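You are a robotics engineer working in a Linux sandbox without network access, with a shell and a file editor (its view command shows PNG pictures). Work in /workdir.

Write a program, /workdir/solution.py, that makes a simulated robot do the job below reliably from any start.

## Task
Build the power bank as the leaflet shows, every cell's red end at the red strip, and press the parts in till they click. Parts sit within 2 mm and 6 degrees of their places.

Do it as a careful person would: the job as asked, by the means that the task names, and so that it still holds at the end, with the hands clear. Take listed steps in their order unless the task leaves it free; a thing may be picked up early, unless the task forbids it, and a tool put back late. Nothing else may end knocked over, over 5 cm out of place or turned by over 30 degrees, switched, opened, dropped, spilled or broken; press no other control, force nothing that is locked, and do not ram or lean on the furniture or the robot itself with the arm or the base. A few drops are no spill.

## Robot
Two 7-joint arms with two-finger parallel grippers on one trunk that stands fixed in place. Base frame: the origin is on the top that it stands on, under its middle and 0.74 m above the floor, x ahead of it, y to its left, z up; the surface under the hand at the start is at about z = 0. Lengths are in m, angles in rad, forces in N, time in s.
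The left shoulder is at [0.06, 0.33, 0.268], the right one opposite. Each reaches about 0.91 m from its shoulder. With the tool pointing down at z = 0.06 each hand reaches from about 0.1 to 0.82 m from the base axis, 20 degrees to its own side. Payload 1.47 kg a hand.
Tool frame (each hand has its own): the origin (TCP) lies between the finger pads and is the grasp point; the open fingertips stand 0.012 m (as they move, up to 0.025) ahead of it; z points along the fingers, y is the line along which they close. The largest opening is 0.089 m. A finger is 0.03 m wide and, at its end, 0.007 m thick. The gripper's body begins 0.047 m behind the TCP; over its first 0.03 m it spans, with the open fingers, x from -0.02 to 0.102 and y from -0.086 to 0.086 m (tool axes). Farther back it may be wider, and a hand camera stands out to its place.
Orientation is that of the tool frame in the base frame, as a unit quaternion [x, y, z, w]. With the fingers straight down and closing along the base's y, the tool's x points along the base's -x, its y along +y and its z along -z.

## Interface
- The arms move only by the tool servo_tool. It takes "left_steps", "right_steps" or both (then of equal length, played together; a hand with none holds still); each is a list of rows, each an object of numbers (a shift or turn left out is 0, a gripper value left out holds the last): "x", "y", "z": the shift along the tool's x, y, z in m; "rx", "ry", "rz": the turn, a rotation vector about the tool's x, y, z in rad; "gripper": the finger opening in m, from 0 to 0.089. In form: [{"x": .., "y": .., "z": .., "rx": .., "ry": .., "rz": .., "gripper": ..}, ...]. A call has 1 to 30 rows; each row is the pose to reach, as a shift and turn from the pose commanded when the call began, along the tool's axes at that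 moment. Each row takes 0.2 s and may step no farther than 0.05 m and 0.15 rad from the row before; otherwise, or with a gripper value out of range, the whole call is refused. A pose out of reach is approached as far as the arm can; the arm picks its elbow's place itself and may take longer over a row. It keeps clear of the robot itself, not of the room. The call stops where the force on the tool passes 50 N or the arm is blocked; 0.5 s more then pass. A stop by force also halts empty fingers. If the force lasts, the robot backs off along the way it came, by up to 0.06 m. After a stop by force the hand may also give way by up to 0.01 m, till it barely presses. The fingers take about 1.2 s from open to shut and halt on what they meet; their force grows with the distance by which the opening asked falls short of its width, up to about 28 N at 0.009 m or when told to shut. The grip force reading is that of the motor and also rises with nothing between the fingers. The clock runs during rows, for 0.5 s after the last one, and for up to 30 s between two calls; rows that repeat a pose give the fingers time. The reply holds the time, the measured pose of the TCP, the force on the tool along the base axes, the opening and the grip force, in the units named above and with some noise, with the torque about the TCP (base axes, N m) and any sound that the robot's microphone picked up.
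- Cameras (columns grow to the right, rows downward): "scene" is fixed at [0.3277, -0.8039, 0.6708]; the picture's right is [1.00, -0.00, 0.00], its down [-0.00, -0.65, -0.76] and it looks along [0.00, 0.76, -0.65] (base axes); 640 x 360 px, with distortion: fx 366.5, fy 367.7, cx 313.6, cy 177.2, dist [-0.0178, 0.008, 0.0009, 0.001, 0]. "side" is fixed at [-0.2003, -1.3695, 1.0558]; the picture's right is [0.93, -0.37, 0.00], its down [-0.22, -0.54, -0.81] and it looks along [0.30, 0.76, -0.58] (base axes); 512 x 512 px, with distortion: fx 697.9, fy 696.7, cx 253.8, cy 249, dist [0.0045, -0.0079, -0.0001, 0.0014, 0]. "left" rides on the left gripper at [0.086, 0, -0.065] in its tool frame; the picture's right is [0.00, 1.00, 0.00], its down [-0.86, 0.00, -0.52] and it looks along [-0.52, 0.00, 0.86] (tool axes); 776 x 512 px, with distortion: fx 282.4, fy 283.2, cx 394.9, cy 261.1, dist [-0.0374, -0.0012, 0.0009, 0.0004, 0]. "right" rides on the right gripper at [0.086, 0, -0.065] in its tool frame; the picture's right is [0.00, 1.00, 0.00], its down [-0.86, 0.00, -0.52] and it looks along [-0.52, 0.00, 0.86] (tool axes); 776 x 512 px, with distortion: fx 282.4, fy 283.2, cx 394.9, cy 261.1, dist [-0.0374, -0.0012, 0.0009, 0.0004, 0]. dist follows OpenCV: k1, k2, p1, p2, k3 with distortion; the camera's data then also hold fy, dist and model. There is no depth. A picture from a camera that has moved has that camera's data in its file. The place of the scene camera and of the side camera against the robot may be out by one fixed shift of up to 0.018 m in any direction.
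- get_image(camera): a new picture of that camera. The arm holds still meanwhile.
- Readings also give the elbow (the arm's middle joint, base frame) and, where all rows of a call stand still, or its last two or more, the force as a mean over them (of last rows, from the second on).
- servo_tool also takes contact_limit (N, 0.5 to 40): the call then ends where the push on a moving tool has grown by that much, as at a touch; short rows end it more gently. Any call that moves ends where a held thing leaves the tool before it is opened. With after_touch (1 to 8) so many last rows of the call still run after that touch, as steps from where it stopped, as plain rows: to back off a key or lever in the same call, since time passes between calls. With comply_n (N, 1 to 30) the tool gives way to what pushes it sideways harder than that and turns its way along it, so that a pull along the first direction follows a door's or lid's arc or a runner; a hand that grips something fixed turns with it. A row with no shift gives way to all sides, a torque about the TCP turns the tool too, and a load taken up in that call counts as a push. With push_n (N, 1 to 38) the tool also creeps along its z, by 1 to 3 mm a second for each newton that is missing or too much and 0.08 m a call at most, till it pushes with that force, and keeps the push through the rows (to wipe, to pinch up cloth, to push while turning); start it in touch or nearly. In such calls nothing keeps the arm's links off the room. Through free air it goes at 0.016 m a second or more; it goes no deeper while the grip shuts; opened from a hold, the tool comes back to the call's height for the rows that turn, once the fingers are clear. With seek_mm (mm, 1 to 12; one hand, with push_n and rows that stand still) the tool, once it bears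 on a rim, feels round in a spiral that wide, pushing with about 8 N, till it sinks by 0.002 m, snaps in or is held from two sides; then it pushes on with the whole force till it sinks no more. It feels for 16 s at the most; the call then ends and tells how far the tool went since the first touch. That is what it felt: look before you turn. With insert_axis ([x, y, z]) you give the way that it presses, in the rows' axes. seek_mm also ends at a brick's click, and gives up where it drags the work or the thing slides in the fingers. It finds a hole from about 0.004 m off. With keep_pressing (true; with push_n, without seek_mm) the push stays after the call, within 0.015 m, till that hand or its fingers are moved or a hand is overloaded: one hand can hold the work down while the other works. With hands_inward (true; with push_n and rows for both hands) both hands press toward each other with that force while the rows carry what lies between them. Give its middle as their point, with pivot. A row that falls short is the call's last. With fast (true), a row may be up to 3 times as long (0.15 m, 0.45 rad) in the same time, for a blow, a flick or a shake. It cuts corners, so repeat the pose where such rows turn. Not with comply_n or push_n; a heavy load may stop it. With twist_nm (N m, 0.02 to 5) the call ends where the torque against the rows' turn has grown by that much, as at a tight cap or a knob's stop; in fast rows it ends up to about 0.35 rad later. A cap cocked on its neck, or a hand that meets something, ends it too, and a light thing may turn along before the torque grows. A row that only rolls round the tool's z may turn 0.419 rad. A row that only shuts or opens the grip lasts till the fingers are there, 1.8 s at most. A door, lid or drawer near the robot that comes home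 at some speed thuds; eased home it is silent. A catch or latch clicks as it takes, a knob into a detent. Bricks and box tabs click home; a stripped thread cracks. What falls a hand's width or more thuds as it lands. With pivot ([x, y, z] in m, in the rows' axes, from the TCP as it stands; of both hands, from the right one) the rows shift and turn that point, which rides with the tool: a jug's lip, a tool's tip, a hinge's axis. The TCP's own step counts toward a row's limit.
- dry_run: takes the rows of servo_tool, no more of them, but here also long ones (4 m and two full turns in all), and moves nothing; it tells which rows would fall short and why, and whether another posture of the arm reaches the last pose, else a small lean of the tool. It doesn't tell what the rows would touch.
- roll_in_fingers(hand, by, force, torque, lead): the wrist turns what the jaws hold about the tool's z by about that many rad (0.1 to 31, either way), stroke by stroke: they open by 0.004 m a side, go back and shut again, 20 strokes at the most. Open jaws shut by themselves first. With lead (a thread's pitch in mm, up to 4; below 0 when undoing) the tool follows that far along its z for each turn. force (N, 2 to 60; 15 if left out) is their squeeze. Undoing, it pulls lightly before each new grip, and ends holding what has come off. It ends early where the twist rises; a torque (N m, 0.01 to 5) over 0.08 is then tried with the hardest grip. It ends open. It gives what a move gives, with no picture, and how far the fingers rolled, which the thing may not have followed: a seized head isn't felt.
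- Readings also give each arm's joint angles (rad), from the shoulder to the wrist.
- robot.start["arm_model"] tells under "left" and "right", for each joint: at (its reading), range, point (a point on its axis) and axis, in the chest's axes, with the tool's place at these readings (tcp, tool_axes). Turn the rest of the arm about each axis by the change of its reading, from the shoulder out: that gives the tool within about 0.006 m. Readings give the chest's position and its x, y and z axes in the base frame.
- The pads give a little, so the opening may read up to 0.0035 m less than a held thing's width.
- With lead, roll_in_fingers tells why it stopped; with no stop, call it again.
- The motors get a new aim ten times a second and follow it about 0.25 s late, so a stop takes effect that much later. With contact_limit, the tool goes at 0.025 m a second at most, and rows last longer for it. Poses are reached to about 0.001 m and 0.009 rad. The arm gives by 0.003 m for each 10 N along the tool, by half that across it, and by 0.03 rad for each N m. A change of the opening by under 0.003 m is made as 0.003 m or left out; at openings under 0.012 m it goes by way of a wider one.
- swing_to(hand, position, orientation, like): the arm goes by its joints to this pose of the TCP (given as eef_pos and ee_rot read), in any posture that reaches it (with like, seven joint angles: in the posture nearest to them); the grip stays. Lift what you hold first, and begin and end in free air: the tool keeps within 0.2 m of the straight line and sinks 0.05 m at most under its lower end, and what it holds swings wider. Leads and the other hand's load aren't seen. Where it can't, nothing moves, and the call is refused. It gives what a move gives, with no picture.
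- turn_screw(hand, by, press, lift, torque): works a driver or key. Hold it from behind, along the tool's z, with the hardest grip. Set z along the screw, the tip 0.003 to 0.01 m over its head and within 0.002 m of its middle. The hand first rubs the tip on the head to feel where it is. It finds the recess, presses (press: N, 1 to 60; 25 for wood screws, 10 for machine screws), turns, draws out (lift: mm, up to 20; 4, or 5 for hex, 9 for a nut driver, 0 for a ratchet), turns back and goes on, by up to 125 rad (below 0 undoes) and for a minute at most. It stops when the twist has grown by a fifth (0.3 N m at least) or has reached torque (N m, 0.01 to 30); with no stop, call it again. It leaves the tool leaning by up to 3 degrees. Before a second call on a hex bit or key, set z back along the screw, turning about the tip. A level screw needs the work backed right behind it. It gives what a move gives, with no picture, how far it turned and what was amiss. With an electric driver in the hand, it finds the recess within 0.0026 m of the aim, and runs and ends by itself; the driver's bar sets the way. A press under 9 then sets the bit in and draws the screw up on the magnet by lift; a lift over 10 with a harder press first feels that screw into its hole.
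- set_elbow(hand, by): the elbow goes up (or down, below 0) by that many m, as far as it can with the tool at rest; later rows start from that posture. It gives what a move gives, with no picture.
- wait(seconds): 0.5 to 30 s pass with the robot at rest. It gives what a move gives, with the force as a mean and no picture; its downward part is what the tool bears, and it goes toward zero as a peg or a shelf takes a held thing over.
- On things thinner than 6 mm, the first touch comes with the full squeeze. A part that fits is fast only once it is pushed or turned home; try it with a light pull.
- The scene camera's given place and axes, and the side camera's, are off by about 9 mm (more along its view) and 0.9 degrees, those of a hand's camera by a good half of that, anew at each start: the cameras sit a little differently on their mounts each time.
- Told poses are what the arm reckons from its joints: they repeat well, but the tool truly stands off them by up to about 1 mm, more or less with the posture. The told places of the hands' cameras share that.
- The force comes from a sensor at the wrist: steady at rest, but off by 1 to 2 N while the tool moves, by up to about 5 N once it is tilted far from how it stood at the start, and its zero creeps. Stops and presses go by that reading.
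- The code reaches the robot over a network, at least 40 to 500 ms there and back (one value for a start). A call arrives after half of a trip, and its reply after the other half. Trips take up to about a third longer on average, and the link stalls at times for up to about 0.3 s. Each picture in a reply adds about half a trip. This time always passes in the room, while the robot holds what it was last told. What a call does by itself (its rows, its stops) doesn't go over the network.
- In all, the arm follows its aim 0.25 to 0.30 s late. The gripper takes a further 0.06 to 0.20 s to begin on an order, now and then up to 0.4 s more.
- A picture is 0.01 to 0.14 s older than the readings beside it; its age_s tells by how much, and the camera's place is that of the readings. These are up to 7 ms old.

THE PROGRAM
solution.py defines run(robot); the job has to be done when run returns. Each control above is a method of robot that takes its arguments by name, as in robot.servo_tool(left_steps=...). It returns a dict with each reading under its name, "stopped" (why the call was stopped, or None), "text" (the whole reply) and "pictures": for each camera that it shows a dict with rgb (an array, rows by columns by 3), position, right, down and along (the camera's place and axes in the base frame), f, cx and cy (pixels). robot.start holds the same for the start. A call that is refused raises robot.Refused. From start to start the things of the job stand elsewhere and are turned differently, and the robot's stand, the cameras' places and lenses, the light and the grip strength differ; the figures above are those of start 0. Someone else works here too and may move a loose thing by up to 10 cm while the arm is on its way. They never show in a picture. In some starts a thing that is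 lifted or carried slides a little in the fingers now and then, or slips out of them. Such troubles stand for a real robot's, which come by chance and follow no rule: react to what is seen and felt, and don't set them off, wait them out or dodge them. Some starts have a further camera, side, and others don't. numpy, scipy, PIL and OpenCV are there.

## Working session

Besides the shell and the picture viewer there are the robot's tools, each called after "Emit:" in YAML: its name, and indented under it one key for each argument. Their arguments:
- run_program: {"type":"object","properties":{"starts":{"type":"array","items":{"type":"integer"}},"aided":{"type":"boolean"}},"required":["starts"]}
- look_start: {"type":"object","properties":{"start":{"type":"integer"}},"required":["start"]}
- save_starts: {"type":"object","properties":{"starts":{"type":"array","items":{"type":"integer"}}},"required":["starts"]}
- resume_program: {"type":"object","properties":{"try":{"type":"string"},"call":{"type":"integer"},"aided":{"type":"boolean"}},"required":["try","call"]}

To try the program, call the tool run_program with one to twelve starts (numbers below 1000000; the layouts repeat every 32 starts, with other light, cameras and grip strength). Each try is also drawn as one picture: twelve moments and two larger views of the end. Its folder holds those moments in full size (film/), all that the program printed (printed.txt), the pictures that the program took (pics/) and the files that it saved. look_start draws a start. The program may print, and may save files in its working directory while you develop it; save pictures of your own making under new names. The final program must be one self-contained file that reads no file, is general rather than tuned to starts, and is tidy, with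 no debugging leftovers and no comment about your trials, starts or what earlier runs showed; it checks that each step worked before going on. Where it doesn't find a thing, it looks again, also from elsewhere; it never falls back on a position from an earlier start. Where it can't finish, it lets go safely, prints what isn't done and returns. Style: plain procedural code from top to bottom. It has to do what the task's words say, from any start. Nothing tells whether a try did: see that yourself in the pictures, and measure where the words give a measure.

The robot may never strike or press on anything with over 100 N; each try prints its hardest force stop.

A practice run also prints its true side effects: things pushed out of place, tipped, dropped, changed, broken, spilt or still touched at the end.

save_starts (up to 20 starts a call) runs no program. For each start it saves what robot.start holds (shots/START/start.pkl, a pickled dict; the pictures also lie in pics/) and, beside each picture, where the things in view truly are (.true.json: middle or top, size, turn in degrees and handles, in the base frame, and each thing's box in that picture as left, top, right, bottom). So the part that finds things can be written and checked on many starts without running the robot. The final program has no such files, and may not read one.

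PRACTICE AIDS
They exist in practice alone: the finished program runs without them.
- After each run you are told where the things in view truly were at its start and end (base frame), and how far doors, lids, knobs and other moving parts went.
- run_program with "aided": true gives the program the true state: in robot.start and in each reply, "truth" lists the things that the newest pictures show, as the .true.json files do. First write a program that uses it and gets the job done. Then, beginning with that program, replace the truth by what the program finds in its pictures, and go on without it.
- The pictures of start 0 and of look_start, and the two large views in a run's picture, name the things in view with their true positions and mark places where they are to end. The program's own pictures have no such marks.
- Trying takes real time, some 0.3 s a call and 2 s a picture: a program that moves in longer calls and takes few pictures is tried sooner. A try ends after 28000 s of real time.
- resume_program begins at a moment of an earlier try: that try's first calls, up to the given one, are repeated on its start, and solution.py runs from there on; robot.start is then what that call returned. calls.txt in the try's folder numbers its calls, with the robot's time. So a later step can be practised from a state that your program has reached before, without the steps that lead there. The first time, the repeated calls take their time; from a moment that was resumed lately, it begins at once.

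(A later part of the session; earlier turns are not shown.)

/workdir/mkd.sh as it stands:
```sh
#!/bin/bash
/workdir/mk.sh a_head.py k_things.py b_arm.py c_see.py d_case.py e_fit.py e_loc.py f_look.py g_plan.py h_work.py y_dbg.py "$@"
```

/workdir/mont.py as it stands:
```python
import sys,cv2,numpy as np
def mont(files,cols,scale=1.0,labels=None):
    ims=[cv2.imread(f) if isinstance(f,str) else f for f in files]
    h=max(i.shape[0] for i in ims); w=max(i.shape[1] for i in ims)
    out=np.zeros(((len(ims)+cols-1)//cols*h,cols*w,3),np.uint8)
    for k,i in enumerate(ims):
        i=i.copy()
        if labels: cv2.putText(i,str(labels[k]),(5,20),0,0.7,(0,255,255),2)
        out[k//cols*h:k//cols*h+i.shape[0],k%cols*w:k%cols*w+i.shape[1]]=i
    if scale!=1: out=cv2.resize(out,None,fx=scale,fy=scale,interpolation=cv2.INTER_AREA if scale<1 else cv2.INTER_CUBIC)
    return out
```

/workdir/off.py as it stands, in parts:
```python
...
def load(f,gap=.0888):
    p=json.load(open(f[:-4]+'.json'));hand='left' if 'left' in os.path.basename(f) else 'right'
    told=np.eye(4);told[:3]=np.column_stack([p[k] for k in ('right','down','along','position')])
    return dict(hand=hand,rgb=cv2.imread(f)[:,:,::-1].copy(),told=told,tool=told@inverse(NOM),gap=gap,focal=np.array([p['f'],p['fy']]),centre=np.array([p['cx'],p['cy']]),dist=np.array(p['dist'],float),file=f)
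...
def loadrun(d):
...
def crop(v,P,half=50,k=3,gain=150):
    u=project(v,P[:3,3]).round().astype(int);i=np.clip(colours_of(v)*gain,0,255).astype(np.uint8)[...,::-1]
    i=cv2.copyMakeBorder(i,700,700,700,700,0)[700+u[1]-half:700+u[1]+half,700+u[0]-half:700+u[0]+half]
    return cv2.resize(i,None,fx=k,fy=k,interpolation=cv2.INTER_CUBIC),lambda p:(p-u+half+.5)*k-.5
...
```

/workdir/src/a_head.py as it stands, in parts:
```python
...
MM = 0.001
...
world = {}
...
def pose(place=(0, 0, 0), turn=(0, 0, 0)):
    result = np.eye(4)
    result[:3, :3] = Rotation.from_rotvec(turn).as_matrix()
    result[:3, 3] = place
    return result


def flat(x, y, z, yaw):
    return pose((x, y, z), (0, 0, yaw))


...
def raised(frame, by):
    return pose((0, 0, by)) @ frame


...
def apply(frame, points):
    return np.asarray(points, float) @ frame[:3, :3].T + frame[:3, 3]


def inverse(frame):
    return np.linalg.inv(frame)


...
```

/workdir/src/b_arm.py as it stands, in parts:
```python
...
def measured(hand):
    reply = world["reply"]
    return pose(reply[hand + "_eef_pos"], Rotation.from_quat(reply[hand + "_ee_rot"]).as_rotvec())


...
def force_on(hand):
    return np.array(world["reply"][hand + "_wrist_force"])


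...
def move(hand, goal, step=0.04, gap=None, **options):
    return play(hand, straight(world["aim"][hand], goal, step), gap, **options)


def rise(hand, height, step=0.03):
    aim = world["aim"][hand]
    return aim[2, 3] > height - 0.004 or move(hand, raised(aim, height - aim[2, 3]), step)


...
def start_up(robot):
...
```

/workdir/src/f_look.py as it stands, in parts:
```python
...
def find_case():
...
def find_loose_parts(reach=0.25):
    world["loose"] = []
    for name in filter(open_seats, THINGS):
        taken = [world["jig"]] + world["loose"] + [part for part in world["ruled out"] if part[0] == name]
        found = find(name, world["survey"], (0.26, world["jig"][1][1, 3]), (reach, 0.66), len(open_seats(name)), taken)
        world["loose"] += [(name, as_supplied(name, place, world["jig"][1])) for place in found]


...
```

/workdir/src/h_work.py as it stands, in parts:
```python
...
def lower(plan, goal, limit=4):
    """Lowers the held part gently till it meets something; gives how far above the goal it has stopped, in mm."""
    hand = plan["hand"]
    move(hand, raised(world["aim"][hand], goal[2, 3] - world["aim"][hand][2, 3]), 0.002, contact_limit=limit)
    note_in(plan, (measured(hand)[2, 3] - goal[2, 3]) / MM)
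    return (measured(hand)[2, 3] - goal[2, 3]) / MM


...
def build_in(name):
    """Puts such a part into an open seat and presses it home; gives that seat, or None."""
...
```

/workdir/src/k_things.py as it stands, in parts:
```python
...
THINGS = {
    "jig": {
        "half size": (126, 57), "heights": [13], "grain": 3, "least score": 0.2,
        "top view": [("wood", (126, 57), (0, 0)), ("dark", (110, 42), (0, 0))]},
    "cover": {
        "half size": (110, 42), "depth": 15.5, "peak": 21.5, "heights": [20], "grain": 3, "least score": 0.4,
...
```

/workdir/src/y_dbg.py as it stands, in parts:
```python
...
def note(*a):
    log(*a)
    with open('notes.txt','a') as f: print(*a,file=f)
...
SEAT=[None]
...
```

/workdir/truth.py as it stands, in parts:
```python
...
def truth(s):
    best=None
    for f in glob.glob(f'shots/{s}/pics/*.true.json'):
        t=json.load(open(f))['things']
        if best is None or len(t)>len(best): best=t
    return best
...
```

```bash
cd /workdir && for s in 22 15 18 24; do echo == $s; grep -v "^  close\|short\|^case\|^  case" runs/032_start$s/notes.txt | cut -c1-130 | head -34; done
```

```text
== 22
plan red strip call 73 t114 right cost 21.8 w4 p0  [448.  118.5  21. ] r593 tw-2.4 lean 0.00 0.00
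plan red strip call 78 t161 right cost 21.6 w4 p0  [448.  118.5  21. ] r593 tw-2.4 lean 0.00 0.00
plan red strip call 85 t168 right cost 21.1 w4 p0  [447.5 118.5  20.3] r593 tw-2.4 lean 0.00 0.00
  held [-0.1  0.1  0.7 -0.  -0.  -0.3] s0.96 op 4.2 true [0.  0.3 0.9] 0 tilt 1
  in above 0.0 [-2.5 -1.9 18.3  0.2] call 96
  wall [-2.4  0.9 18.   0. ] [-1.3  0.2  0.3] [-5.  0. -8.] STOP
  in above 0.4 [-2.9  0.8 13.2  0. ] call 99
  wall [ 1.4  0.9 13.3  0. ] [-0.8  0.6  0.6] [ 4.  2. -7.] STOP
  wall [ 0.3  1.2  8.7 -0. ] [-5.1 -1.8  7.7] [42. 14.  1.] 
  wall [ 0.2  1.1  8.6 -0.1] [-4.2 -4.1  7.5] [38. 12.  3.] 
  in above 2.5 [ 0.3  0.8  7.7 -0. ] call 104
  wall [ 0.3  0.8  7.7 -0. ] [-0.4 -0.4 -0.2] [ 3. -2. -3.] STOP
  press red strip True proud 0.2
  push 10 0 56.2
  after true [0.5 0.1 0.5] 0 tilt 0
RESULT red strip True call 115
plan white strip call 115 t212 right cost 21.3 w4 p0  [408.  118.5  21. ] r568 tw-2.5 lean 0.00 0.00
plan white strip call 118 t214 right cost 21.4 w4 p0  [408.  118.5  21. ] r568 tw-2.5 lean 0.00 0.00
plan white strip call 122 t220 right cost 20.8 w4 p0  [407.5 117.5  20.9] r567 tw-2.5 lean 0.00 0.00
  held [ 0.2 -0.2  0.4  0.   0.3 -0.1] s0.92 op 4.2 true [-0.1 -0.2  0.7] -0 tilt 0
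  in above -0.1 [-2.5  0.7 18.1 -0.2] call 133
  wall [-2.9 -1.2 18.6 -0.2] [ 0.6 -0.4  0.2] [ -1. -11.   7.] STOP
  in above 0.4 [-2.8 -1.3 13.1  0. ] call 136
  wall [ 1.9 -1.  12.6  0. ] [0.6 1.1 0.6] [ -3. -10.   0.] STOP
  wall [ 1.  -1.   8.3 -0.1] [-0.2 -2.1  8.4] [42. -8. -1.] 
  wall [ 0.6 -0.7  8.1 -0.1] [-0.9 -4.2 10.1] [33.  3.  2.] 
  in above -0.8 [ 1.1 -0.8  4.4 -0.1] call 141
  wall [ 1.1 -0.8  4.4 -0.1] [ 0.3 -0.1  1.8] [ 2. -6.  1.] STOP
  press white strip True proud 0.0
  push 10 0 56.2
  after true [ 0.6 -0.   0.5] -0 tilt 0
RESULT white strip True call 152
== 15
plan red strip call 72 t104 left cost 20.7 w4 p0  [460.  328.9  21. ] r400 tw1.6 lean 0.00 0.00
plan red strip call 75 t135 left cost 20.6 w4 p0  [460.  328.9  21. ] r400 tw1.6 lean 0.00 0.00
plan red strip call 82 t142 left cost 20.2 w4 p0  [460.9 328.4  20.6] r401 tw1.6 lean 0.00 0.00
  held [ 0.5  0.3  0.5 -0.   0.1  0.1] s1.00 op 4.0 true [-1.3  0.2  1.1] 0 tilt 1
  in above 0.2 [-2.9 -1.9 18.4  0.1] call 93
  wall [-2.2  0.7 18.1  0. ] [-1.2  0.1 -0.1] [-3.  4. -6.] STOP
  in above 0.6 [-2.7  0.9 13.3  0.1] call 96
  wall [ 1.5  1.  12.5  0.1] [-1.3  0.8  0.1] [-2.  3. -4.] STOP
  wall [ 0.5  1.   8.7 -0.2] [-3.9  1.5  5. ] [49. 10.  5.] 
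  wall [ 0.3  0.7  8.7 -0.2] [-0.8 -0.9  3.5] [35.  1.  5.] 
  in above 3.6 [ 0.4  0.8  9.1 -0.2] call 101
  wall [ 0.4  0.8  9.1 -0.2] [-0.6  0.4  1.1] [13.  0.  1.] STOP
  held [-0.3 -0.1 -0.7  0.   0.4  0. ] s1.00 op 4.0 true [-1.8 -0.3  0.5] -0 tilt 1
  in above -0.3 [-3.3 -1.5 18.  -0. ] call 106
  wall [-3.   0.9 17.8 -0.1] [-1.4  0.1  0.1] [-3.  4. -6.] STOP
  in above 0.5 [-3.   0.9 13.3 -0.1] call 109
  wall [ 1.3  0.8 12.7 -0.1] [-1.   0.9  0. ] [-3.  4. -1.] STOP
  wall [ 0.1  0.9  7.8 -0.1] [-4.6  1.3  5.4] [44. 10.  4.] 
  wall [ 0.1  0.8  7.8 -0.1] [-3.1 -0.9  4. ] [45.  6.  6.] 
  in above 3.3 [ 0.1  0.8  8.2 -0.2] call 114
  wall [ 0.1  0.8  8.2 -0.2] [-1.4  0.3  1.4] [19.  1.  0.] STOP
  held [ 0.2 -0.2 -0.   0.   0.3  0. ] s1.00 op 4.0 true [-0.9 -0.   0.6] -0 tilt 1
  in above -0.1 [-3.1 -1.5 18.1  0.4] call 119
  wall [-2.8  0.6 17.5 -0.1] [-0.7  0.5  0. ] [-5.  0. -2.] STOP
  in above 0.6 [-2.7  0.3 13.3  0.1] call 122
  wall [ 1.1  0.5 12.8 -0. ] [-1.1  0.6  0. ] [-4.  2. -6.] STOP
  wall [0.2 0.7 7.8 0.2] [-3.4  0.   2.9] [ 48.   8. -14.] 
  wall [0.1 0.6 7.7 0.2] [-2.8 -1.2  4.2] [ 42.   4. -13.] 
  in above 2.3 [0.1 0.5 7.3 0.2] call 127
  wall [0.1 0.5 7.3 0.2] [-0.9  0.7 -0.1] [-13.   0.  -5.] STOP
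  press red strip True proud 8.7
  after true [-0.9  0.2  8.5] -0 tilt 1
  look round LOST [355.8  47.1  32. ]
  located red strip s0.88 [355.9  47.4  33.7] yaw -90 tilt 179 ('true', array([356.,  48.,  32.]), -90.0, 1) view 29
== 18
plan red strip call 73 t112 left cost 20.9 w4 p0  [470.  152.8  21. ] r447 tw1.9 lean 0.00 0.00
plan red strip call 76 t144 left cost 20.8 w4 p0  [470.  152.8  21. ] r447 tw1.9 lean 0.00 0.00
plan red strip call 83 t151 left cost 20.4 w4 p0  [470.4 156.5  20.2] r446 tw1.9 lean 0.00 0.00
  held [ 0.4  0.2  0.  -0.   0.2  0.1] s1.00 op 4.1 true [-1.1 -0.7  1.2] -0 tilt 3
  in above -0.3 [-2.4 -0.9 17.9  0.2] call 94
  wall [-2.3  1.2 17.4 -0.1] [ 0.   0.  -0.1] [-4. 12. -4.] STOP
  in above 0.9 [-2.5  0.8 13.6 -0.2] call 97
  wall [ 1.5  0.8 13.  -0.2] [-0.4  1.   0. ] [ 0. 12. -5.] STOP
  wall [ 0.4  0.9  8.2 -0.1] [-2.3  1.1  2.4] [47. 18. -2.] 
  wall [ 0.2  0.6  8.7 -0.2] [-0.8 -0.4  4. ] [43. 15.  0.] 
  in above 4.1 [ 0.3  0.5  8.4 -0.2] call 102
  wall [ 0.3  0.5  8.4 -0.2] [-0.1 -0.2  0.6] [21. 11.  1.] STOP
  held [-0.   0.3 -0.1 -0.   0.  -0.1] s1.00 op 4.1 true [-1.1 -0.1  1.1] -0 tilt 1
  in above 0.1 [-3.1 -1.5 18.4  0.4] call 107
  wall [-2.8  0.7 18.2  0.1] [-0.5 -0.2 -0.3] [ 0. 11. -7.] STOP
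  in above -0.5 [-3.6  0.6 12.3  0.2] call 110
  wall [ 1.4  0.6 12.1  0.1] [-0.6  0.8 -0.1] [ 0. 10. -8.] STOP
  wall [0.5 1.2 7.8 0.1] [-2.5  1.8  3.9] [ 48.  16. -22.] 
  wall [0.5 0.8 7.8 0.1] [ 0.1 -0.7  2.7] [ 44.   6. -23.] 
  in above 3.9 [0.4 0.9 8.2 0. ] call 115
  wall [0.4 0.9 8.2 0. ] [-0.3  0.1  0.7] [17.  8. -6.] STOP
  held [ 0.1  0.3  0.  -0.   0.2  0.1] s1.00 op 4.1 true [-1.   0.3  1.1] -0 tilt 2
  in above -0.1 [-2.5 -1.5 18.2 -0. ] call 120
  wall [-2.3  1.6 18.1 -0.4] [-0.4 -0.2 -0.1] [-1.  9. -4.] STOP
  in above 0.7 [-1.5  1.2 13.5 -0. ] call 123
  wall [ 1.7  1.1 11.8 -0.1] [-0.6  0.3  0.1] [-3. 11. -8.] STOP
  wall [ 0.8  1.   7.5 -0.1] [-3.3  1.3  4.3] [47. 15. -3.] 
  wall [ 0.7  0.8  7.5 -0. ] [-1.7 -0.7  3.2] [44. 11. -4.] 
  in above 3.2 [ 0.6  0.8  7.5 -0. ] call 128
  wall [ 0.6  0.8  7.5 -0. ] [-0.5  0.3  0.5] [15. 11. -5.] STOP
  set down [ 424.  -132.9   36.2]
  look round placed [ 424.1 -132.6   51.6]
  located red strip s0.82 [ 424.8 -132.6    9.8] yaw -90 tilt 178 ('true', array([ 424., -132.,    9.]), -90.0, 0) view 28
plan red strip call 151 t262 right cost 0.5 w4 p0  [ 424.4 -132.3   16.3] r415 tw1.1 lean 0.00 0.00
== 24
plan red strip call 72 t103 left cost 23.2 w4 p0  [492.  590.6  21. ] r504 tw0.9 lean 0.00 0.00
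plan red strip call 75 t135 left cost 23.1 w4 p0  [492.  590.6  21. ] r504 tw0.9 lean 0.00 0.00
plan red strip call 82 t142 left cost 22.8 w4 p0  [492.6 593.7  20.9] r507 tw0.9 lean 0.00 0.00
  held [-0.2 -0.5 -0.   0.  -0.   0. ] s0.95 op 4.0 true [1.2 0.3 0.4] 0 tilt 1
  in above 0.4 [-2.8 -1.1 18.7 -0.1] call 93
  wall [-2.6  1.1 18.  -0.3] [-1.   0.   0.1] [ 0.  5. -7.] STOP
  in above 0.9 [-3.2  1.1 13.7 -0.1] call 96
  wall [ 0.9  0.8 13.3 -0.1] [-1.7  1.1  0.2] [-8.  2.  0.] STOP
  wall [ 0.1  1.6  8.4 -0.2] [-5.  -0.3  6.1] [45. 16.  4.] 
  wall [ 0.1  1.3  8.3 -0.2] [-2.1 -1.8  4.8] [32.  8.  4.] 
  in above 4.4 [ 0.   1.3  8.3 -0.2] call 101
  wall [ 0.   1.3  8.3 -0.2] [-1.1  0.3  0.7] [ 2. -5.  0.] STOP
  held [ 0.4  0.1  0.3 -0.   0.2 -0.1] s1.00 op 4.0 true [1.2 0.3 0.3] -0 tilt 2
  in above -0.6 [-3.4 -1.8 17.7  0.1] call 106
  wall [-3.3  1.1 18.  -0.1] [-1.4  0.3 -0.1] [ -2.   6. -12.] STOP
  in above 0.7 [-3.1  1.1 13.5 -0.2] call 109
  wall [ 1.3  1.1 12.7 -0.1] [-1.5  0.9 -0.2] [  6.   5. -13.] STOP
  wall [ 0.5  1.3  7.6 -0. ] [-6.  -0.8  6.6] [ 42.  16. -17.] 
  wall [ 0.5  1.2  7.6 -0.1] [-2.3 -2.5  4.4] [ 41.   9. -17.] 
  in above 3.8 [ 0.5  1.1  8.1 -0.2] call 114
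  wall [ 0.5  1.1  8.1 -0.2] [-1.5 -0.4  1.8] [30.  2. -8.] STOP
  held [ 0.5  0.1  0.4 -0.   0.3  0. ] s1.00 op 4.0 true [ 0.6 -0.1 -0.2] -0 tilt 2
  in above 0.0 [-1.6 -1.5 18.2  0.3] call 119
  wall [-2.   1.2 17.3 -0.1] [-0.7 -0.1  0.3] [ 2.  4. -7.] STOP
  in above 1.1 [-1.6  1.  13.9 -0.1] call 122
  wall [ 1.6  0.6 13.3  0. ] [-1.5  1.1  0. ] [  1.   6. -12.] STOP
  wall [ 0.5  1.   7.9 -0.1] [-4.6  0.4  3.9] [ 30.  12. -14.] 
  wall [ 0.4  0.8  7.9 -0.1] [-2.2 -1.6  4.8] [30.  6. -9.] 
  in above 3.6 [0.3 0.7 8.3 0. ] call 127
  wall [0.3 0.7 8.3 0. ] [-1.3  0.1  1.8] [24.  1. -9.] STOP
  set down [424.  268.9  35.8]
  look round placed [424.  268.7  53.6]
  located red strip s0.78 [424.5 268.9   8.9] yaw -90 tilt 173 ('true', array([424., 268.,   9.]), -90.0, 0) view 28
plan red strip call 149 t239 left cost 0.3 w4 p0  [423.4 268.9  17.4] r369 tw1.7 lean 0.02 -0.13
```

View /workdir/runs/032_start27/film.png

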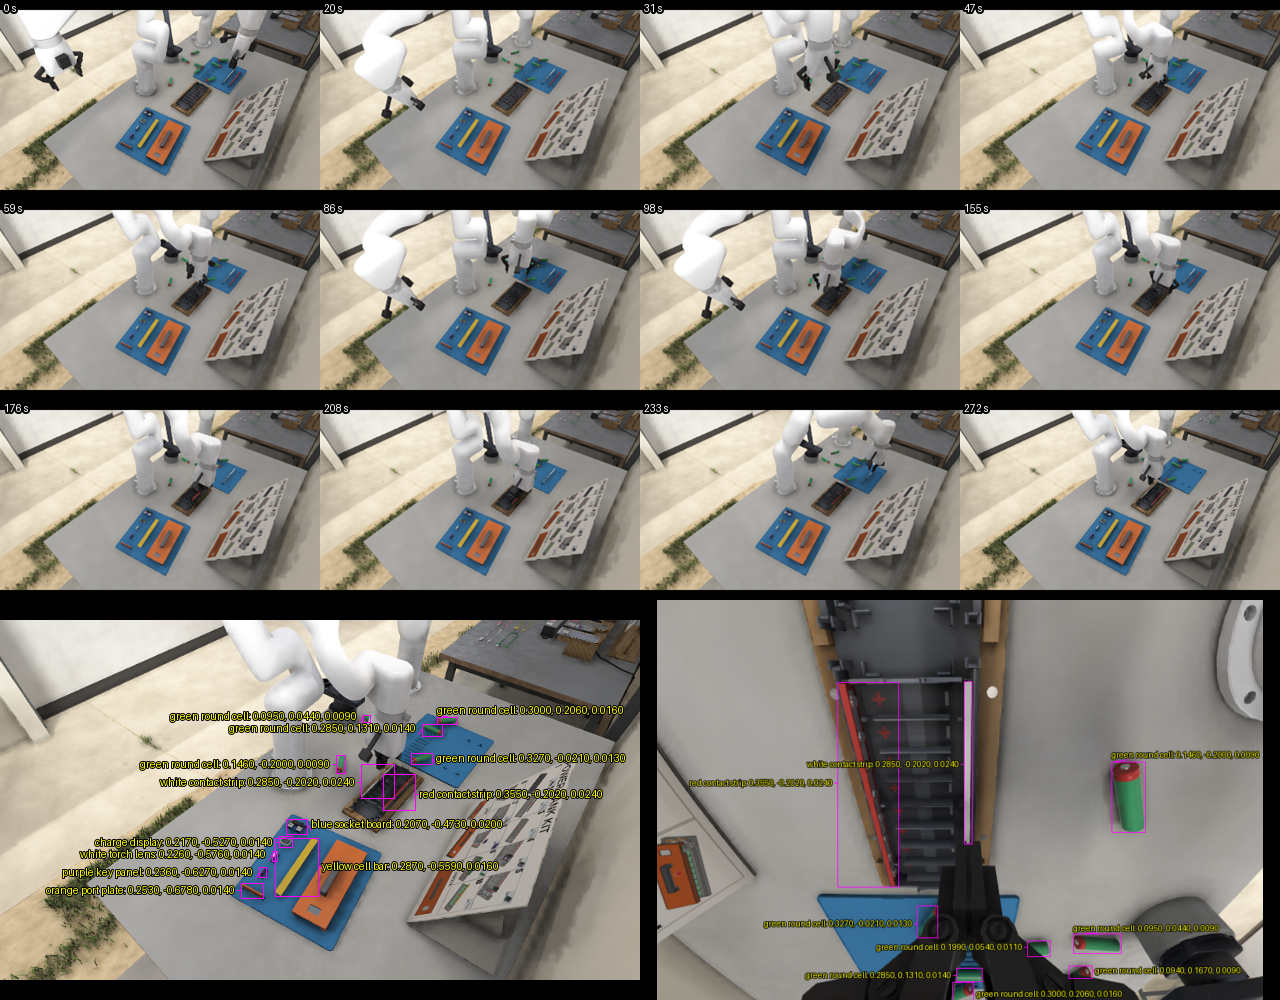

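```bash
cd /workdir && cat > cellpath.py <<'EOF'
import pickle,sys,numpy as np
V=pickle.load(open(sys.argv[1]+'/views.pkl','rb'));p=np.array(eval(sys.argv[2]))
for i,v in enumerate(V):
    T=[t for t in v['truth'] or [] if 'cell' in t['name'] and 'bar' not in t['name']]
    if T:
        t=min(T,key=lambda t:np.linalg.norm(np.array(t['centre'][:2])-p))
        print(i,v['call'],v['tag'],t['centre'],t['yaw'],len(T))
EOF
python3 cellpath.py runs/032_start27 "(0.221,-0.004)"; grep -n "heard" runs/032_start27/log.txt | cut -c1-220
cat > src/t_x.py <<'EOF'
class Cap(Exception): pass
_play=play
def play(*a,**k):
    if world['reply']['clock']>CAP[0]: raise Cap()
    return _play(*a,**k)
CAP=[420]
def lead_strip_in(plan, seated, goal):
    hand, case, free = plan["hand"], world["case"][plan["hand"]], force_on(plan["hand"])
    outward = -THINGS[plan["part"][0]]["contacts"] * case[:3, 1] * MM
    for sg in (1,-1):
        along=sg*case[:3,0]*MM
        corner = plan["held"] @ pose((sg*85 * MM, 0, -13 * MM))
        dip = corner @ pose(turn=(0, sg*0.08, 0)) @ inverse(corner)
        def rep(tag):
            c=(inverse(case@SEAT[0])@measured(hand)@corner)[:3,3]/MM-(sg*85,0,-13)
            note('  ',tag,c,np.r_[force_on(hand)@case[:3,:2],force_on(hand)[2]],'STOP' if world['reply']['stopped'] else '')
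        def guard(way,tag,lim=2.5):
            move(hand,pose(way)@world['aim'][hand],.0004,contact_limit=lim);rep(tag)
        def shift(way): play(hand,[pose(way)@world['aim'][hand]]*2)
        start = pose(-5 * along - 1.5 * outward) @ seated @ dip
        move(hand, raised(start, 0.026), 0.015);lower(plan,raised(start,11.5*MM))
        guard(5*outward,'wall high');shift(-.3*outward)
        lower(plan,raised(start,6*MM));guard(3*outward,'wall low');w=world['aim'][hand];guard(-3*outward,'post low')
        for dy in (.3,-.4,-1):
            move(hand,pose(dy*outward)@w);guard(9*along,'end at %.1f'%dy,3.5)
            if dy==-.4:
                shift(-.1*along);e=world['aim'][hand];guard(3*outward,' out at end');move(hand,e);guard(-3*outward,' in at end');move(hand,e)
        rise(hand,seated[2,3]+.035,.008)
    raise Cap()
def run(robot):
    start_up(robot);find_case();find_loose_parts()
    try: build_in('red strip')
    except Cap: note('CAP')
EOF
./mkd.sh t_x.py
```

```text
0 6  [0.221, -0.004, 0.013] 1.0 8
1 9  [0.221, -0.004, 0.013] 1.0 8
2 12  [0.221, -0.004, 0.013] 1.0 8
3 15  [0.221, -0.004, 0.013] 1.0 8
4 19  [0.221, -0.004, 0.013] 1.0 8
5 22  [0.221, -0.004, 0.013] 1.0 8
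6 25  [0.221, -0.004, 0.013] 1.0 8
7 28  [0.221, -0.004, 0.013] 1.0 8
8 31  [0.221, -0.004, 0.013] 1.0 8
9 34  [0.221, -0.004, 0.013] 1.0 8
10 37  [0.221, -0.004, 0.013] 1.0 8
11 40  [0.221, -0.004, 0.013] 1.0 8
12 43  [0.221, -0.004, 0.013] 1.0 8
13 46  [0.221, -0.004, 0.013] 1.0 8
14 49  [0.221, -0.004, 0.013] 1.0 8
15 55  [0.221, -0.004, 0.013] 1.0 8
16 58  [0.221, -0.004, 0.013] 1.0 8
17 61  [0.221, -0.004, 0.013] 1.0 8
18 64  [0.221, -0.004, 0.013] 1.0 8
19 67  [0.221, -0.004, 0.013] 1.0 8
20 70  [0.221, -0.004, 0.013] 1.0 8
21 73  [0.221, -0.004, 0.013] 1.0 8
22 78 red strip [0.221, -0.004, 0.013] 1.0 8
23 82 red strip [0.221, -0.004, 0.013] 1.0 8
24 85 red strip [0.221, -0.004, 0.013] 1.0 8
25 94 red strip [0.199, 0.054, 0.011] -88.0 8
26 107 red strip [0.199, 0.054, 0.011] -88.0 8
27 128 after red strip [0.199, 0.054, 0.011] -88.0 8
28 131 white strip [0.199, 0.054, 0.011] -88.0 8
29 135 white strip [0.199, 0.054, 0.011] -88.0 8
30 138 white strip [0.199, 0.054, 0.011] -88.0 8
31 147 white strip [0.199, 0.054, 0.011] -88.0 8
32 168 after white strip [0.199, 0.054, 0.011] -88.0 8
95: mv 92 r t173 at [443.6  79.9  91.7] miss [-0.  -0.3 -0.5  2.9  1.4 -2.7] F [-0.2  0.3 -0.3] op 3.9   heard: thud q 0.3 0.5 0.6 1.8 -0.4 0.9 2.6
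96:!! 92 right heard: thud None
97: mv 93 r t176 at [ 355.5 -201.2   92.6] miss [-0.1  0.2  0.6 -4.2  1.4 -4.8] F [ 0.1  0.4 -0.6] op 3.9   heard: thud q -0.1 -0.3 0.5 2.7 0.2 0.7 1.8
98:!! 93 right heard: thud None
1709 ../solution.py
```

Emit:
run_program:
  starts: [15,18,24]
  aided: true

```text
start 15: the program ran to its end; ended at 225 s after 129 calls; force stops 0; side effects: pb plus is still touched; picture: runs/033_start15/film.png
truly, at the start (base frame, m): red contact strip middle [0.461, 0.329, 0.013], turned -90.0 degrees; white contact strip middle [0.421, 0.329, 0.013], turned -90.0 degrees; orange port plate middle [0.195, -0.418, 0.014], turned -90.0 degrees; white torch lens middle [0.188, -0.313, 0.014], turned -90.0 degrees; purple key panel middle [0.188, -0.365, 0.014], turned -90.0 degrees; green round cell middle [0.188, 0.52, 0.009], turned 159.0 degrees; green round cell middle [0.277, 0.432, 0.013], turned -96.0 degrees; green round cell middle [0.348, 0.419, 0.013], turned 157.0 degrees; green round cell middle [0.303, 0.346, 0.014], turned -90.0 degrees; green round cell middle [0.21, 0.355, 0.011], turned 97.0 degrees; green round cell middle [0.27, 0.224, 0.013], turned -82.0 degrees; green round cell middle [0.166, 0.215, 0.009], turned 137.0 degrees; green round cell middle [0.392, 0.206, 0.013], turned -3.0 degrees; blue socket board middle [0.187, -0.208, 0.02], turned -90.0 degrees; charge display middle [0.187, -0.263, 0.014], turned -90.0 degrees; yellow cell bar middle [0.251, -0.307, 0.016], turned -90.0 degrees
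truly, at the end (base frame, m): red contact strip middle [0.356, 0.049, 0.058], turned -90.0 degrees; white contact strip middle [0.421, 0.329, 0.013], turned -90.0 degrees; orange port plate middle [0.195, -0.418, 0.014], turned -90.0 degrees; white torch lens middle [0.188, -0.313, 0.014], turned -90.0 degrees; purple key panel middle [0.188, -0.365, 0.014], turned -90.0 degrees; green round cell middle [0.188, 0.52, 0.009], turned 159.0 degrees; green round cell middle [0.277, 0.432, 0.013], turned -96.0 degrees; green round cell middle [0.348, 0.419, 0.013], turned 157.0 degrees; green round cell middle [0.303, 0.346, 0.014], turned -90.0 degrees; green round cell middle [0.21, 0.355, 0.011], turned 97.0 degrees; green round cell middle [0.27, 0.224, 0.013], turned -82.0 degrees; green round cell middle [0.166, 0.215, 0.009], turned 137.0 degrees; green round cell middle [0.392, 0.206, 0.013], turned -3.0 degrees; blue socket board middle [0.187, -0.208, 0.02], turned -90.0 degrees; charge display middle [0.187, -0.263, 0.014], turned -90.0 degrees; yellow cell bar middle [0.251, -0.307, 0.016], turned -90.0 degrees

start 18: the program ran to its end; ended at 236 s after 130 calls; force stops 0; side effects: pb plus is still touched; picture: runs/033_start18/film.png
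truly, at the start (base frame, m): red contact strip middle [0.469, 0.157, 0.013], turned -96.0 degrees; white contact strip middle [0.43, 0.161, 0.013], turned -96.0 degrees; orange port plate middle [0.201, -0.534, 0.014], turned -87.0 degrees; white torch lens middle [0.188, -0.429, 0.014], turned -87.0 degrees; purple key panel middle [0.191, -0.481, 0.014], turned -87.0 degrees; green round cell middle [0.344, 0.371, 0.009], turned 126.0 degrees; green round cell middle [0.321, 0.258, 0.014], turned 84.0 degrees; green round cell middle [0.131, 0.184, 0.009], turned 121.0 degrees; green round cell middle [0.314, 0.19, 0.014], turned -96.0 degrees; green round cell middle [0.37, 0.171, 0.013], turned 2.0 degrees; green round cell middle [0.307, 0.123, 0.014], turned -96.0 degrees; green round cell middle [0.308, 0.04, 0.015], turned -18.0 degrees; green round cell middle [0.399, 0.015, 0.009], turned -96.0 degrees; blue socket board middle [0.182, -0.325, 0.02], turned -87.0 degrees; charge display middle [0.186, -0.38, 0.014], turned -87.0 degrees; yellow cell bar middle [0.251, -0.421, 0.016], turned -87.0 degrees
truly, at the end (base frame, m): red contact strip middle [0.355, -0.1, 0.059], turned -90.0 degrees; white contact strip middle [0.43, 0.161, 0.013], turned -96.0 degrees; orange port plate middle [0.201, -0.534, 0.014], turned -87.0 degrees; white torch lens middle [0.188, -0.429, 0.014], turned -87.0 degrees; purple key panel middle [0.191, -0.481, 0.014], turned -87.0 degrees; green round cell middle [0.344, 0.371, 0.009], turned 126.0 degrees; green round cell middle [0.321, 0.258, 0.014], turned 84.0 degrees; green round cell middle [0.131, 0.184, 0.009], turned 121.0 degrees; green round cell middle [0.314, 0.19, 0.014], turned -96.0 degrees; green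 round cell middle [0.37, 0.171, 0.013], turned 2.0 degrees; green round cell middle [0.307, 0.123, 0.014], turned -96.0 degrees; green round cell middle [0.308, 0.04, 0.015], turned -18.0 degrees; green round cell middle [0.399, 0.015, 0.009], turned -96.0 degrees; blue socket board middle [0.182, -0.325, 0.02], turned -87.0 degrees; charge display middle [0.186, -0.38, 0.014], turned -87.0 degrees; yellow cell bar middle [0.251, -0.421, 0.016], turned -87.0 degrees

start 24: the program ran to its end; ended at 262 s after 154 calls; force stops 0; side effects: pb plus is still touched; picture: runs/033_start24/film.png
truly, at the start (base frame, m): red contact strip middle [0.493, 0.593, 0.013], turned -97.0 degrees; white contact strip middle [0.454, 0.597, 0.013], turned -97.0 degrees; orange port plate middle [0.148, -0.124, 0.014], turned -106.0 degrees; white torch lens middle [0.17, -0.021, 0.014], turned -106.0 degrees; purple key panel middle [0.156, -0.071, 0.014], turned -106.0 degrees; green round cell middle [0.35, 0.729, 0.014], turned -97.0 degrees; green round cell middle [0.254, 0.729, 0.011], turned 60.0 degrees; green round cell middle [0.33, 0.68, 0.014], turned -106.0 degrees; green round cell middle [0.348, 0.592, 0.013], turned 84.0 degrees; green round cell middle [0.199, 0.593, 0.009], turned -12.0 degrees; green round cell middle [0.33, 0.56, 0.014], turned -97.0 degrees; green round cell middle [0.117, 0.443, 0.009], turned 75.0 degrees; green round cell middle [0.202, 0.328, 0.009], turned -102.0 degrees; blue socket board middle [0.199, 0.079, 0.02], turned -106.0 degrees; charge display middle [0.184, 0.027, 0.014], turned -106.0 degrees; yellow cell bar middle [0.232, -0.034, 0.016], turned -106.0 degrees
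truly, at the end (base frame, m): red contact strip middle [0.356, 0.299, 0.059], turned -90.0 degrees; white contact strip middle [0.455, 0.597, 0.013], turned -96.0 degrees; orange port plate middle [0.148, -0.124, 0.014], turned -106.0 degrees; white torch lens middle [0.17, -0.021, 0.014], turned -106.0 degrees; purple key panel middle [0.156, -0.071, 0.014], turned -106.0 degrees; green round cell middle [0.351, 0.729, 0.014], turned -96.0 degrees; green round cell middle [0.238, 0.702, 0.009], turned -121.0 degrees; green round cell middle [0.332, 0.68, 0.014], turned -106.0 degrees; green round cell middle [0.35, 0.592, 0.013], turned 84.0 degrees; green round cell middle [0.199, 0.593, 0.009], turned -12.0 degrees; green round cell middle [0.332, 0.56, 0.014], turned -96.0 degrees; green round cell middle [0.117, 0.443, 0.009], turned 75.0 degrees; green round cell middle [0.202, 0.328, 0.009], turned -102.0 degrees; blue socket board middle [0.199, 0.079, 0.02], turned -106.0 degrees; charge display middle [0.184, 0.027, 0.014], turned -106.0 degrees; yellow cell bar middle [0.232, -0.034, 0.016], turned -106.0 degrees
```

```bash
cd /workdir; for s in 15 18 24; do echo == $s; grep -v "^  close\|short\|^case\|^  case\|^plan" runs/033_start$s/notes.txt | cut -c1-130 | head -50; done; sed -n 84,99p runs/032_start27/log.txt | cut -c1-200
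```

```text
== 15
  held [ 0.1  0.1  0.4 -0.   0.  -0. ] s1.00 op 4.0 true [-1.3 -0.6  0.6] 0 tilt 0
  in above -0.6 [-4.3 -1.9 17.7 -0.2] call 93
   wall high [-5.3  0.6 10.5] [ 0.  -1.4 -0.2] STOP
  in above 0.8 [-4.   0.5 13.6 -0.2] call 96
   wall low [-5.2  0.3  6.1] [-0.1 -1.3 -0.2] STOP
   post low [-5.6 -1.2  6.1] [-0.1  2.   0. ] 
   end at 0.3 [0.9 0.3 5.4] [-0.9 -0.1  0. ] STOP
   end at -0.4 [1.  0.2 7.5] [-1.  -0.  -0.1] STOP
    out at end [1.  0.4 7.2] [-0.6 -1.   0. ] STOP
    in at end [ 0.4 -0.9  7.3] [-0.1  0.6  0. ] STOP
   end at -1.0 [-0.1 -0.8  6. ] [-1.1  0.1  0.1] STOP
  in above 0.1 [ 3.5 -1.4 18.4 -0.2] call 112
   wall high [ 5.5  0.6 11. ] [ 0.  -1.   0.3] STOP
  in above 0.6 [ 3.8  0.9 13.4 -0.1] call 115
   wall low [5.7 0.8 6. ] [-0.1 -1.1  0.2] STOP
   post low [ 4.8 -0.9  6.9] [-0.1  1.   0.5] 
   end at 0.3 [0.8 1.1 6.3] [-0.2 -1.8  0.4] STOP
   end at -0.4 [0.6 1.  6.3] [ 0.7 -0.7 -0.1] STOP
    out at end [0.9 1.2 5.6] [-0.3 -1.4 -0.3] STOP
    in at end [ 0.8 -1.2  6.8] [0.3 2.  0.5] 
   end at -1.0 [0.5 0.8 6.6] [ 0.6 -0.6  0. ] STOP
CAP
== 18
  held [ 0.6  0.5  0.  -0.   0.3  0.1] s1.00 op 4.1 true [-0.3 -0.5  0.6] 0 tilt 1
  in above -0.2 [-3.4 -1.3 18.1  0. ] call 94
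   wall high [-5.1  0.9 11.3] [ 0.1 -0.9 -0.3] STOP
  in above 0.5 [-3.4  0.6 13.3 -0.1] call 97
   wall low [-4.7  0.5  6.3] [-0.  -0.8 -0.3] STOP
   post low [-4.5 -1.7  6.3] [-0.3  0.6 -0.1] 
   end at 0.3 [-0.1  0.5  6.3] [-1.   0.2 -0.2] STOP
   end at -0.4 [0.  0.6 5.8] [-0.8  0.5  0. ] STOP
    out at end [-0.   0.6  5.7] [-0.2 -0.6 -0.2] STOP
    in at end [-0.  -2.5  6. ] [-0.5  0.6 -0.2] 
   end at -1.0 [0.8 0.  6.2] [-0.8  0.4  0. ] STOP
  in above 0.3 [ 4.  -1.9 18.5  0. ] call 113
   wall high [ 5.   0.7 11.5] [-0.2 -1.1  0. ] STOP
  in above 0.6 [ 4.   0.5 13.3  0.1] call 116
   wall low [5.3 0.3 6.3] [ 0.2 -0.9  0. ] STOP
   post low [ 5.3 -1.2  7.1] [-0.1  2.1  0.7] 
   end at 0.3 [0.7 0.4 6.1] [ 0.9 -0.   0.3] STOP
   end at -0.4 [-0.2 -0.   6.5] [0.9 0.4 0.4] STOP
    out at end [-0.2  0.6  6. ] [ 0.3 -0.8  0. ] STOP
    in at end [-0.3 -1.3  7.2] [0. 2. 0.] STOP
   end at -1.0 [-0.1 -0.9  6.4] [0.7 0.5 0.1] STOP
CAP
== 24
  look round LOST [492.7 593.7  51.2]
!! 90 left  stopped in row 1 (left hand): the held thing left the tool; the commanded pose is now the measured one
  located red strip s0.75 [495.7 594.1  13.6] yaw -97 tilt 154 ('true', array([493., 593.,  13.]), -97.0, 0) view 25
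  held [ 0.5 -0.2  0.1  0.   0.1  0.1] s0.95 op 4.4 true [ 2.2 -0.3  0.1] -0 tilt 8
  in above -0.2 [-3.9 -0.9 18.  -0.1] call 118
   wall high [-4.9  2.6 11.5] [-0.4 -0.9  0.2] STOP
  in above -0.0 [-4.1  2.3 12.7 -0.2] call 121
   wall low [-5.2  2.7  5.5] [-0.  -4.4  0.5] 
   post low [-5.3  1.9  5.4] [-0.2 -2.2  0.3] 
   end at 0.3 [-0.9  1.7  5.5] [-0.2 -3.4  0.8] STOP
   end at -0.4 [-1.   1.7  6.7] [ 0.5 -3.7  0.3] STOP
    out at end [-0.8  2.5  6.8] [-0.8 -1.9  0. ] STOP
    in at end [-0.8  0.5  7.5] [0.  0.6 0.5] 
   end at -1.0 [-0.6  1.4  6.3] [ 0.1 -1.5 -0.1] STOP
  in above -0.2 [ 3.4 -1.1 18.1  0.1] call 137
   wall high [ 4.5  2.1 12. ] [ 0.2 -0.9  0. ] STOP
  in above 0.1 [ 3.1  1.6 12.9 -0. ] call 140
   wall low [4.7 2.  5.3] [-0.3 -1.4  0. ] STOP
   post low [4.8 0.6 6.5] [-0.1  0.8 -0.6] STOP
   end at 0.3 [-0.1  1.2  4.2] [ 0.3 -1.   0. ] STOP
   end at -0.4 [-0.1  1.4  5.7] [ 0.3 -1.6  0. ] STOP
    out at end [-0.1  1.5  5.3] [-0.4 -1.4  0.3] STOP
    in at end [-0.1 -0.   6.3] [-0.2  1.4 -0.1] STOP
   end at -1.0 [-1.   0.7  5.3] [ 0.4 -0.2 -0.4] STOP
CAP
 mv 84 r t162 at [444.1  81.4 124.2] miss [ 0.1 -0.2 -0.7 -2.8 -0.   2.8] F [-0.2  0.3 -0.3] op 59.9    q 0.3 0.5 0.6 1.8 -0.3 1.0 2.6
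 view 24 right red strip
  found red strip 0.70 [444.   79.6  21. ] 90
  close 0.035 [443.7  80.2  20.5] 90 s1.00 true [-0.2  0.7  1. ] 0 tilt 0;
plan red strip call 85 t162 right cost 20.8 w4 p0  [443.7  80.2  20.5] r562 tw-2.4 lean 0.00 0.00
 mv 87 r t164 at [444.   81.  124.1] miss [-0.  -0.6 -0.7 -0.8 -1.4  2.3] F [-0.2  0.3 -0.4] op 15.7    q 0.3 0.5 0.6 1.8 -0.3 1.0 2.6
 mv 88 r t166 at [443.6  79.8  84.4] miss [-0.1 -0.4  0.  -1.4 -1.4  3.2] F [-0.1  0.4 -0.4] op 15.7    q 0.3 0.5 0.6 1.8 -0.4 0.9 2.6
 mv 89 r t169 at [443.5  80.   39.6] miss [-0.2 -0.2  0.2  5.7  2.8 -5.3] F [0.  0.4 0.2] op 15.7 {'contact_limit': 4}   q 0.3 0.6 0.5 1.8 -0.4 0.8 2.7
  short [-0.2 -0.2  0.2] False
 mv 90 r t170 at [443.4  80.1  39.5] miss [-0.3 -0.   0.1  4.5  2.3 -4.2] F [-0.5  0.4  0.4] op 3.9    q 0.3 0.6 0.5 1.8 -0.4 0.8 2.7
 mv 91 r t172 at [443.6  80.3  68.9] miss [-0.   0.2 -0.5  3.6  1.8 -3.4] F [-0.2  0.2 -0.2] op 3.9    q 0.3 0.6 0.6 1.8 -0.4 0.8 2.6
 mv 92 r t173 at [443.6  79.9  91.7] miss [-0.  -0.3 -0.5  2.9  1.4 -2.7] F [-0.2  0.3 -0.3] op 3.9   heard: thud q 0.3 0.5 0.6 1.8 -0.4 0.9 2.6
!! 92 right heard: thud None
 mv 93 r t176 at [ 355.5 -201.2   92.6] miss [-0.1  0.2  0.6 -4.2  1.4 -4.8] F [ 0.1  0.4 -0.6] op 3.9   heard: thud q -0.1 -0.3 0.5 2.7 0.2 0.7 1.8
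!! 93 right heard: thud None
 view 25 right red strip
```

```bash
cd /workdir && export OMP_NUM_THREADS=1 && cat truth.py && cat mos.py | head -30 && cat > t10.py <<'EOF'
from off import *
for s in range(32):
    T=truth(s)
    T=T if isinstance(T,list) else list(T.values())
    r=[t for t in T if t['name'].startswith('red c')]
    if not r: print(s,'none');continue
    F=flat(*r[0]['centre'],np.radians(r[0]['yaw']))
    out=[]
    for t in T:
        if t['name'].startswith('green') and 0.0095<t['centre'][2]:
            p=apply(inverse(F),t['centre'])*1000;y=(t['yaw']-r[0]['yaw']+90)%180-90
            if abs(y)>1.5 or abs(t['centre'][2]-.014)>.0005: out.append('(%d,%d z%d %d°)'%(p[0],p[1],t['centre'][2]*1000,y))
    print(s,*out)
EOF
python3 t10.py; python3 - <<'EOF'
from off import *
V=loadrun('runs/032_start27')
ims=[crop(V[i],pose((.221,-.004,.01)),70,4,170)[0] for i in (4,5,15,22)]
cv2.imwrite('v/m1.png',mont(ims,2,1,list('abcd')))
EOF
```

```text
import json,glob,numpy as np
def truth(s):
    best=None
    for f in glob.glob(f'shots/{s}/pics/*.true.json'):
        t=json.load(open(f))['things']
        if best is None or len(t)>len(best): best=t
    return best
if __name__=='__main__':
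  for s in range(32):
    T=truth(s); d={t['name']:t for t in T}
    b=d['yellow cell bar']; y=np.radians(b['yaw']); R=np.array([[np.cos(y),np.sin(y)],[-np.sin(y),np.cos(y)]])
    o=f"{s:2d} bar{b['centre'][:2]} {b['yaw']:.0f} "
    for n in ['blue socket board','charge display','white torch lens','purple key panel','orange port plate']:
        t=d[n]; o+=str(np.round(R@(np.array(t['centre'][:2])-b['centre'][:2])*1000).astype(int))+f"{t['yaw']-b['yaw']:.0f} "
    r=d['red contact strip'];w=d['white contact strip']
    o+=f" red{r['centre'][:2]} {r['yaw']:.0f} {np.linalg.norm(np.array(r['centre'])-w['centre'])*1000:.0f} {w['yaw']-r['yaw']:.0f}"
    print(o)
from off import *
ims=[];lab=[]
for d in sys.argv[1:]:
    d=glob.glob('runs/'+d)[0];V=loadrun(d)[:8]
    pts=grid(flat(.26,0,0,0),(.32,.95),.004);S=0;W=1e-3
    for v in V:
        px=project(v,pts);off=camera_of(v)[:3,3]-pts
        w=sample(unhidden(v,.004),px)*(off[...,2]/(off**2).sum(-1))**2
        S=S+sample(colours_of(v),px)*w[...,None];W=W+w
    im=np.clip(S/W[...,None]*170,0,255).astype(np.uint8)[...,::-1]
    im=np.ascontiguousarray(im.transpose(1,0,2)[::-1,::-1])
    for y in (-.8,-.5,0,.5,.8): cv2.line(im,(int((.95-y)/.004),150),(int((.95-y)/.004),160),(0,0,255),1)
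    ims.append(im);lab.append(d[5:])
cv2.imwrite('v/m1.png',mont(ims,3,1,lab))
0 (-66,-106 z13 80°) (-41,-79 z13 -75°) (137,-167 z13 -14°)
1 (-150,-169 z13 -79°) (-69,-130 z15 26°) (49,-189 z14 -3°)
2 (-117,-143 z16 -62°)
3 (106,-135 z16 55°)
4 (-47,-247 z11 -6°) (-1,-104 z13 -86°) (46,-168 z16 -51°)
5 (-120,-134 z14 4°) (-35,-134 z13 5°) (21,-86 z13 -53°)
6 (-115,-114 z13 28°) (62,-246 z11 -7°)
7 (-28,-254 z11 -8°) (-24,-141 z16 -19°) (18,-78 z13 -82°) (97,-184 z15 -26°)
8 (-100,-140 z13 -3°)
9 (-165,-102 z11 -76°) (-112,-195 z14 -30°) (70,-131 z14 -8°) (128,-212 z13 41°)
10
11 (-31,-250 z11 -5°) (-87,-239 z12 -4°) (38,-115 z14 29°) (1,-245 z11 35°)
12 (53,-77 z13 89°) (27,-205 z13 -16°) (168,-208 z11 -68°) (100,-248 z11 14°)
13 (-93,-90 z13 -62°) (-103,-203 z14 -21°) (-24,-214 z13 85°) (34,-83 z13 48°) (26,-158 z16 71°)
14 (-103,-109 z13 -49°) (149,-153 z11 20°)
15 (-103,-183 z13 -6°) (-90,-112 z13 67°) (-26,-251 z11 7°) (104,-191 z13 8°) (123,-69 z13 87°)
16 (-37,-169 z16 26°)
17 (-161,-188 z11 -60°) (-85,-89 z13 -76°) (82,-167 z15 18°)
18 (-3,-99 z13 -82°) (133,-147 z15 78°)
19 (-7,-113 z13 17°) (106,-103 z13 36°)
20
21 (-48,-86 z13 -79°)
22 (-147,-126 z12 -85°)
23 (12,-109 z13 9°) (104,-165 z15 -21°)
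24 (-105,-253 z11 -23°) (-66,-172 z14 -9°) (18,-143 z13 1°)
25 (-115,-242 z11 4°) (28,-241 z11 -12°) (120,-107 z13 -87°)
26 (-120,-160 z16 42°) (-66,-247 z11 -9°) (0,-153 z13 2°) (58,-218 z13 87°)
27 (-127,-143 z16 46°) (27,-244 z12 3°) (83,-222 z13 -89°) (101,-113 z13 63°)
28 (-78,-81 z13 -90°) (-111,-189 z15 39°) (61,-242 z11 10°) (99,-134 z14 11°)
29 (111,-183 z15 61°)
30 (-151,-168 z13 81°) (61,-244 z11 -3°) (138,-105 z13 79°)
31 (-20,-163 z16 -54°) (75,-75 z13 75°)
```

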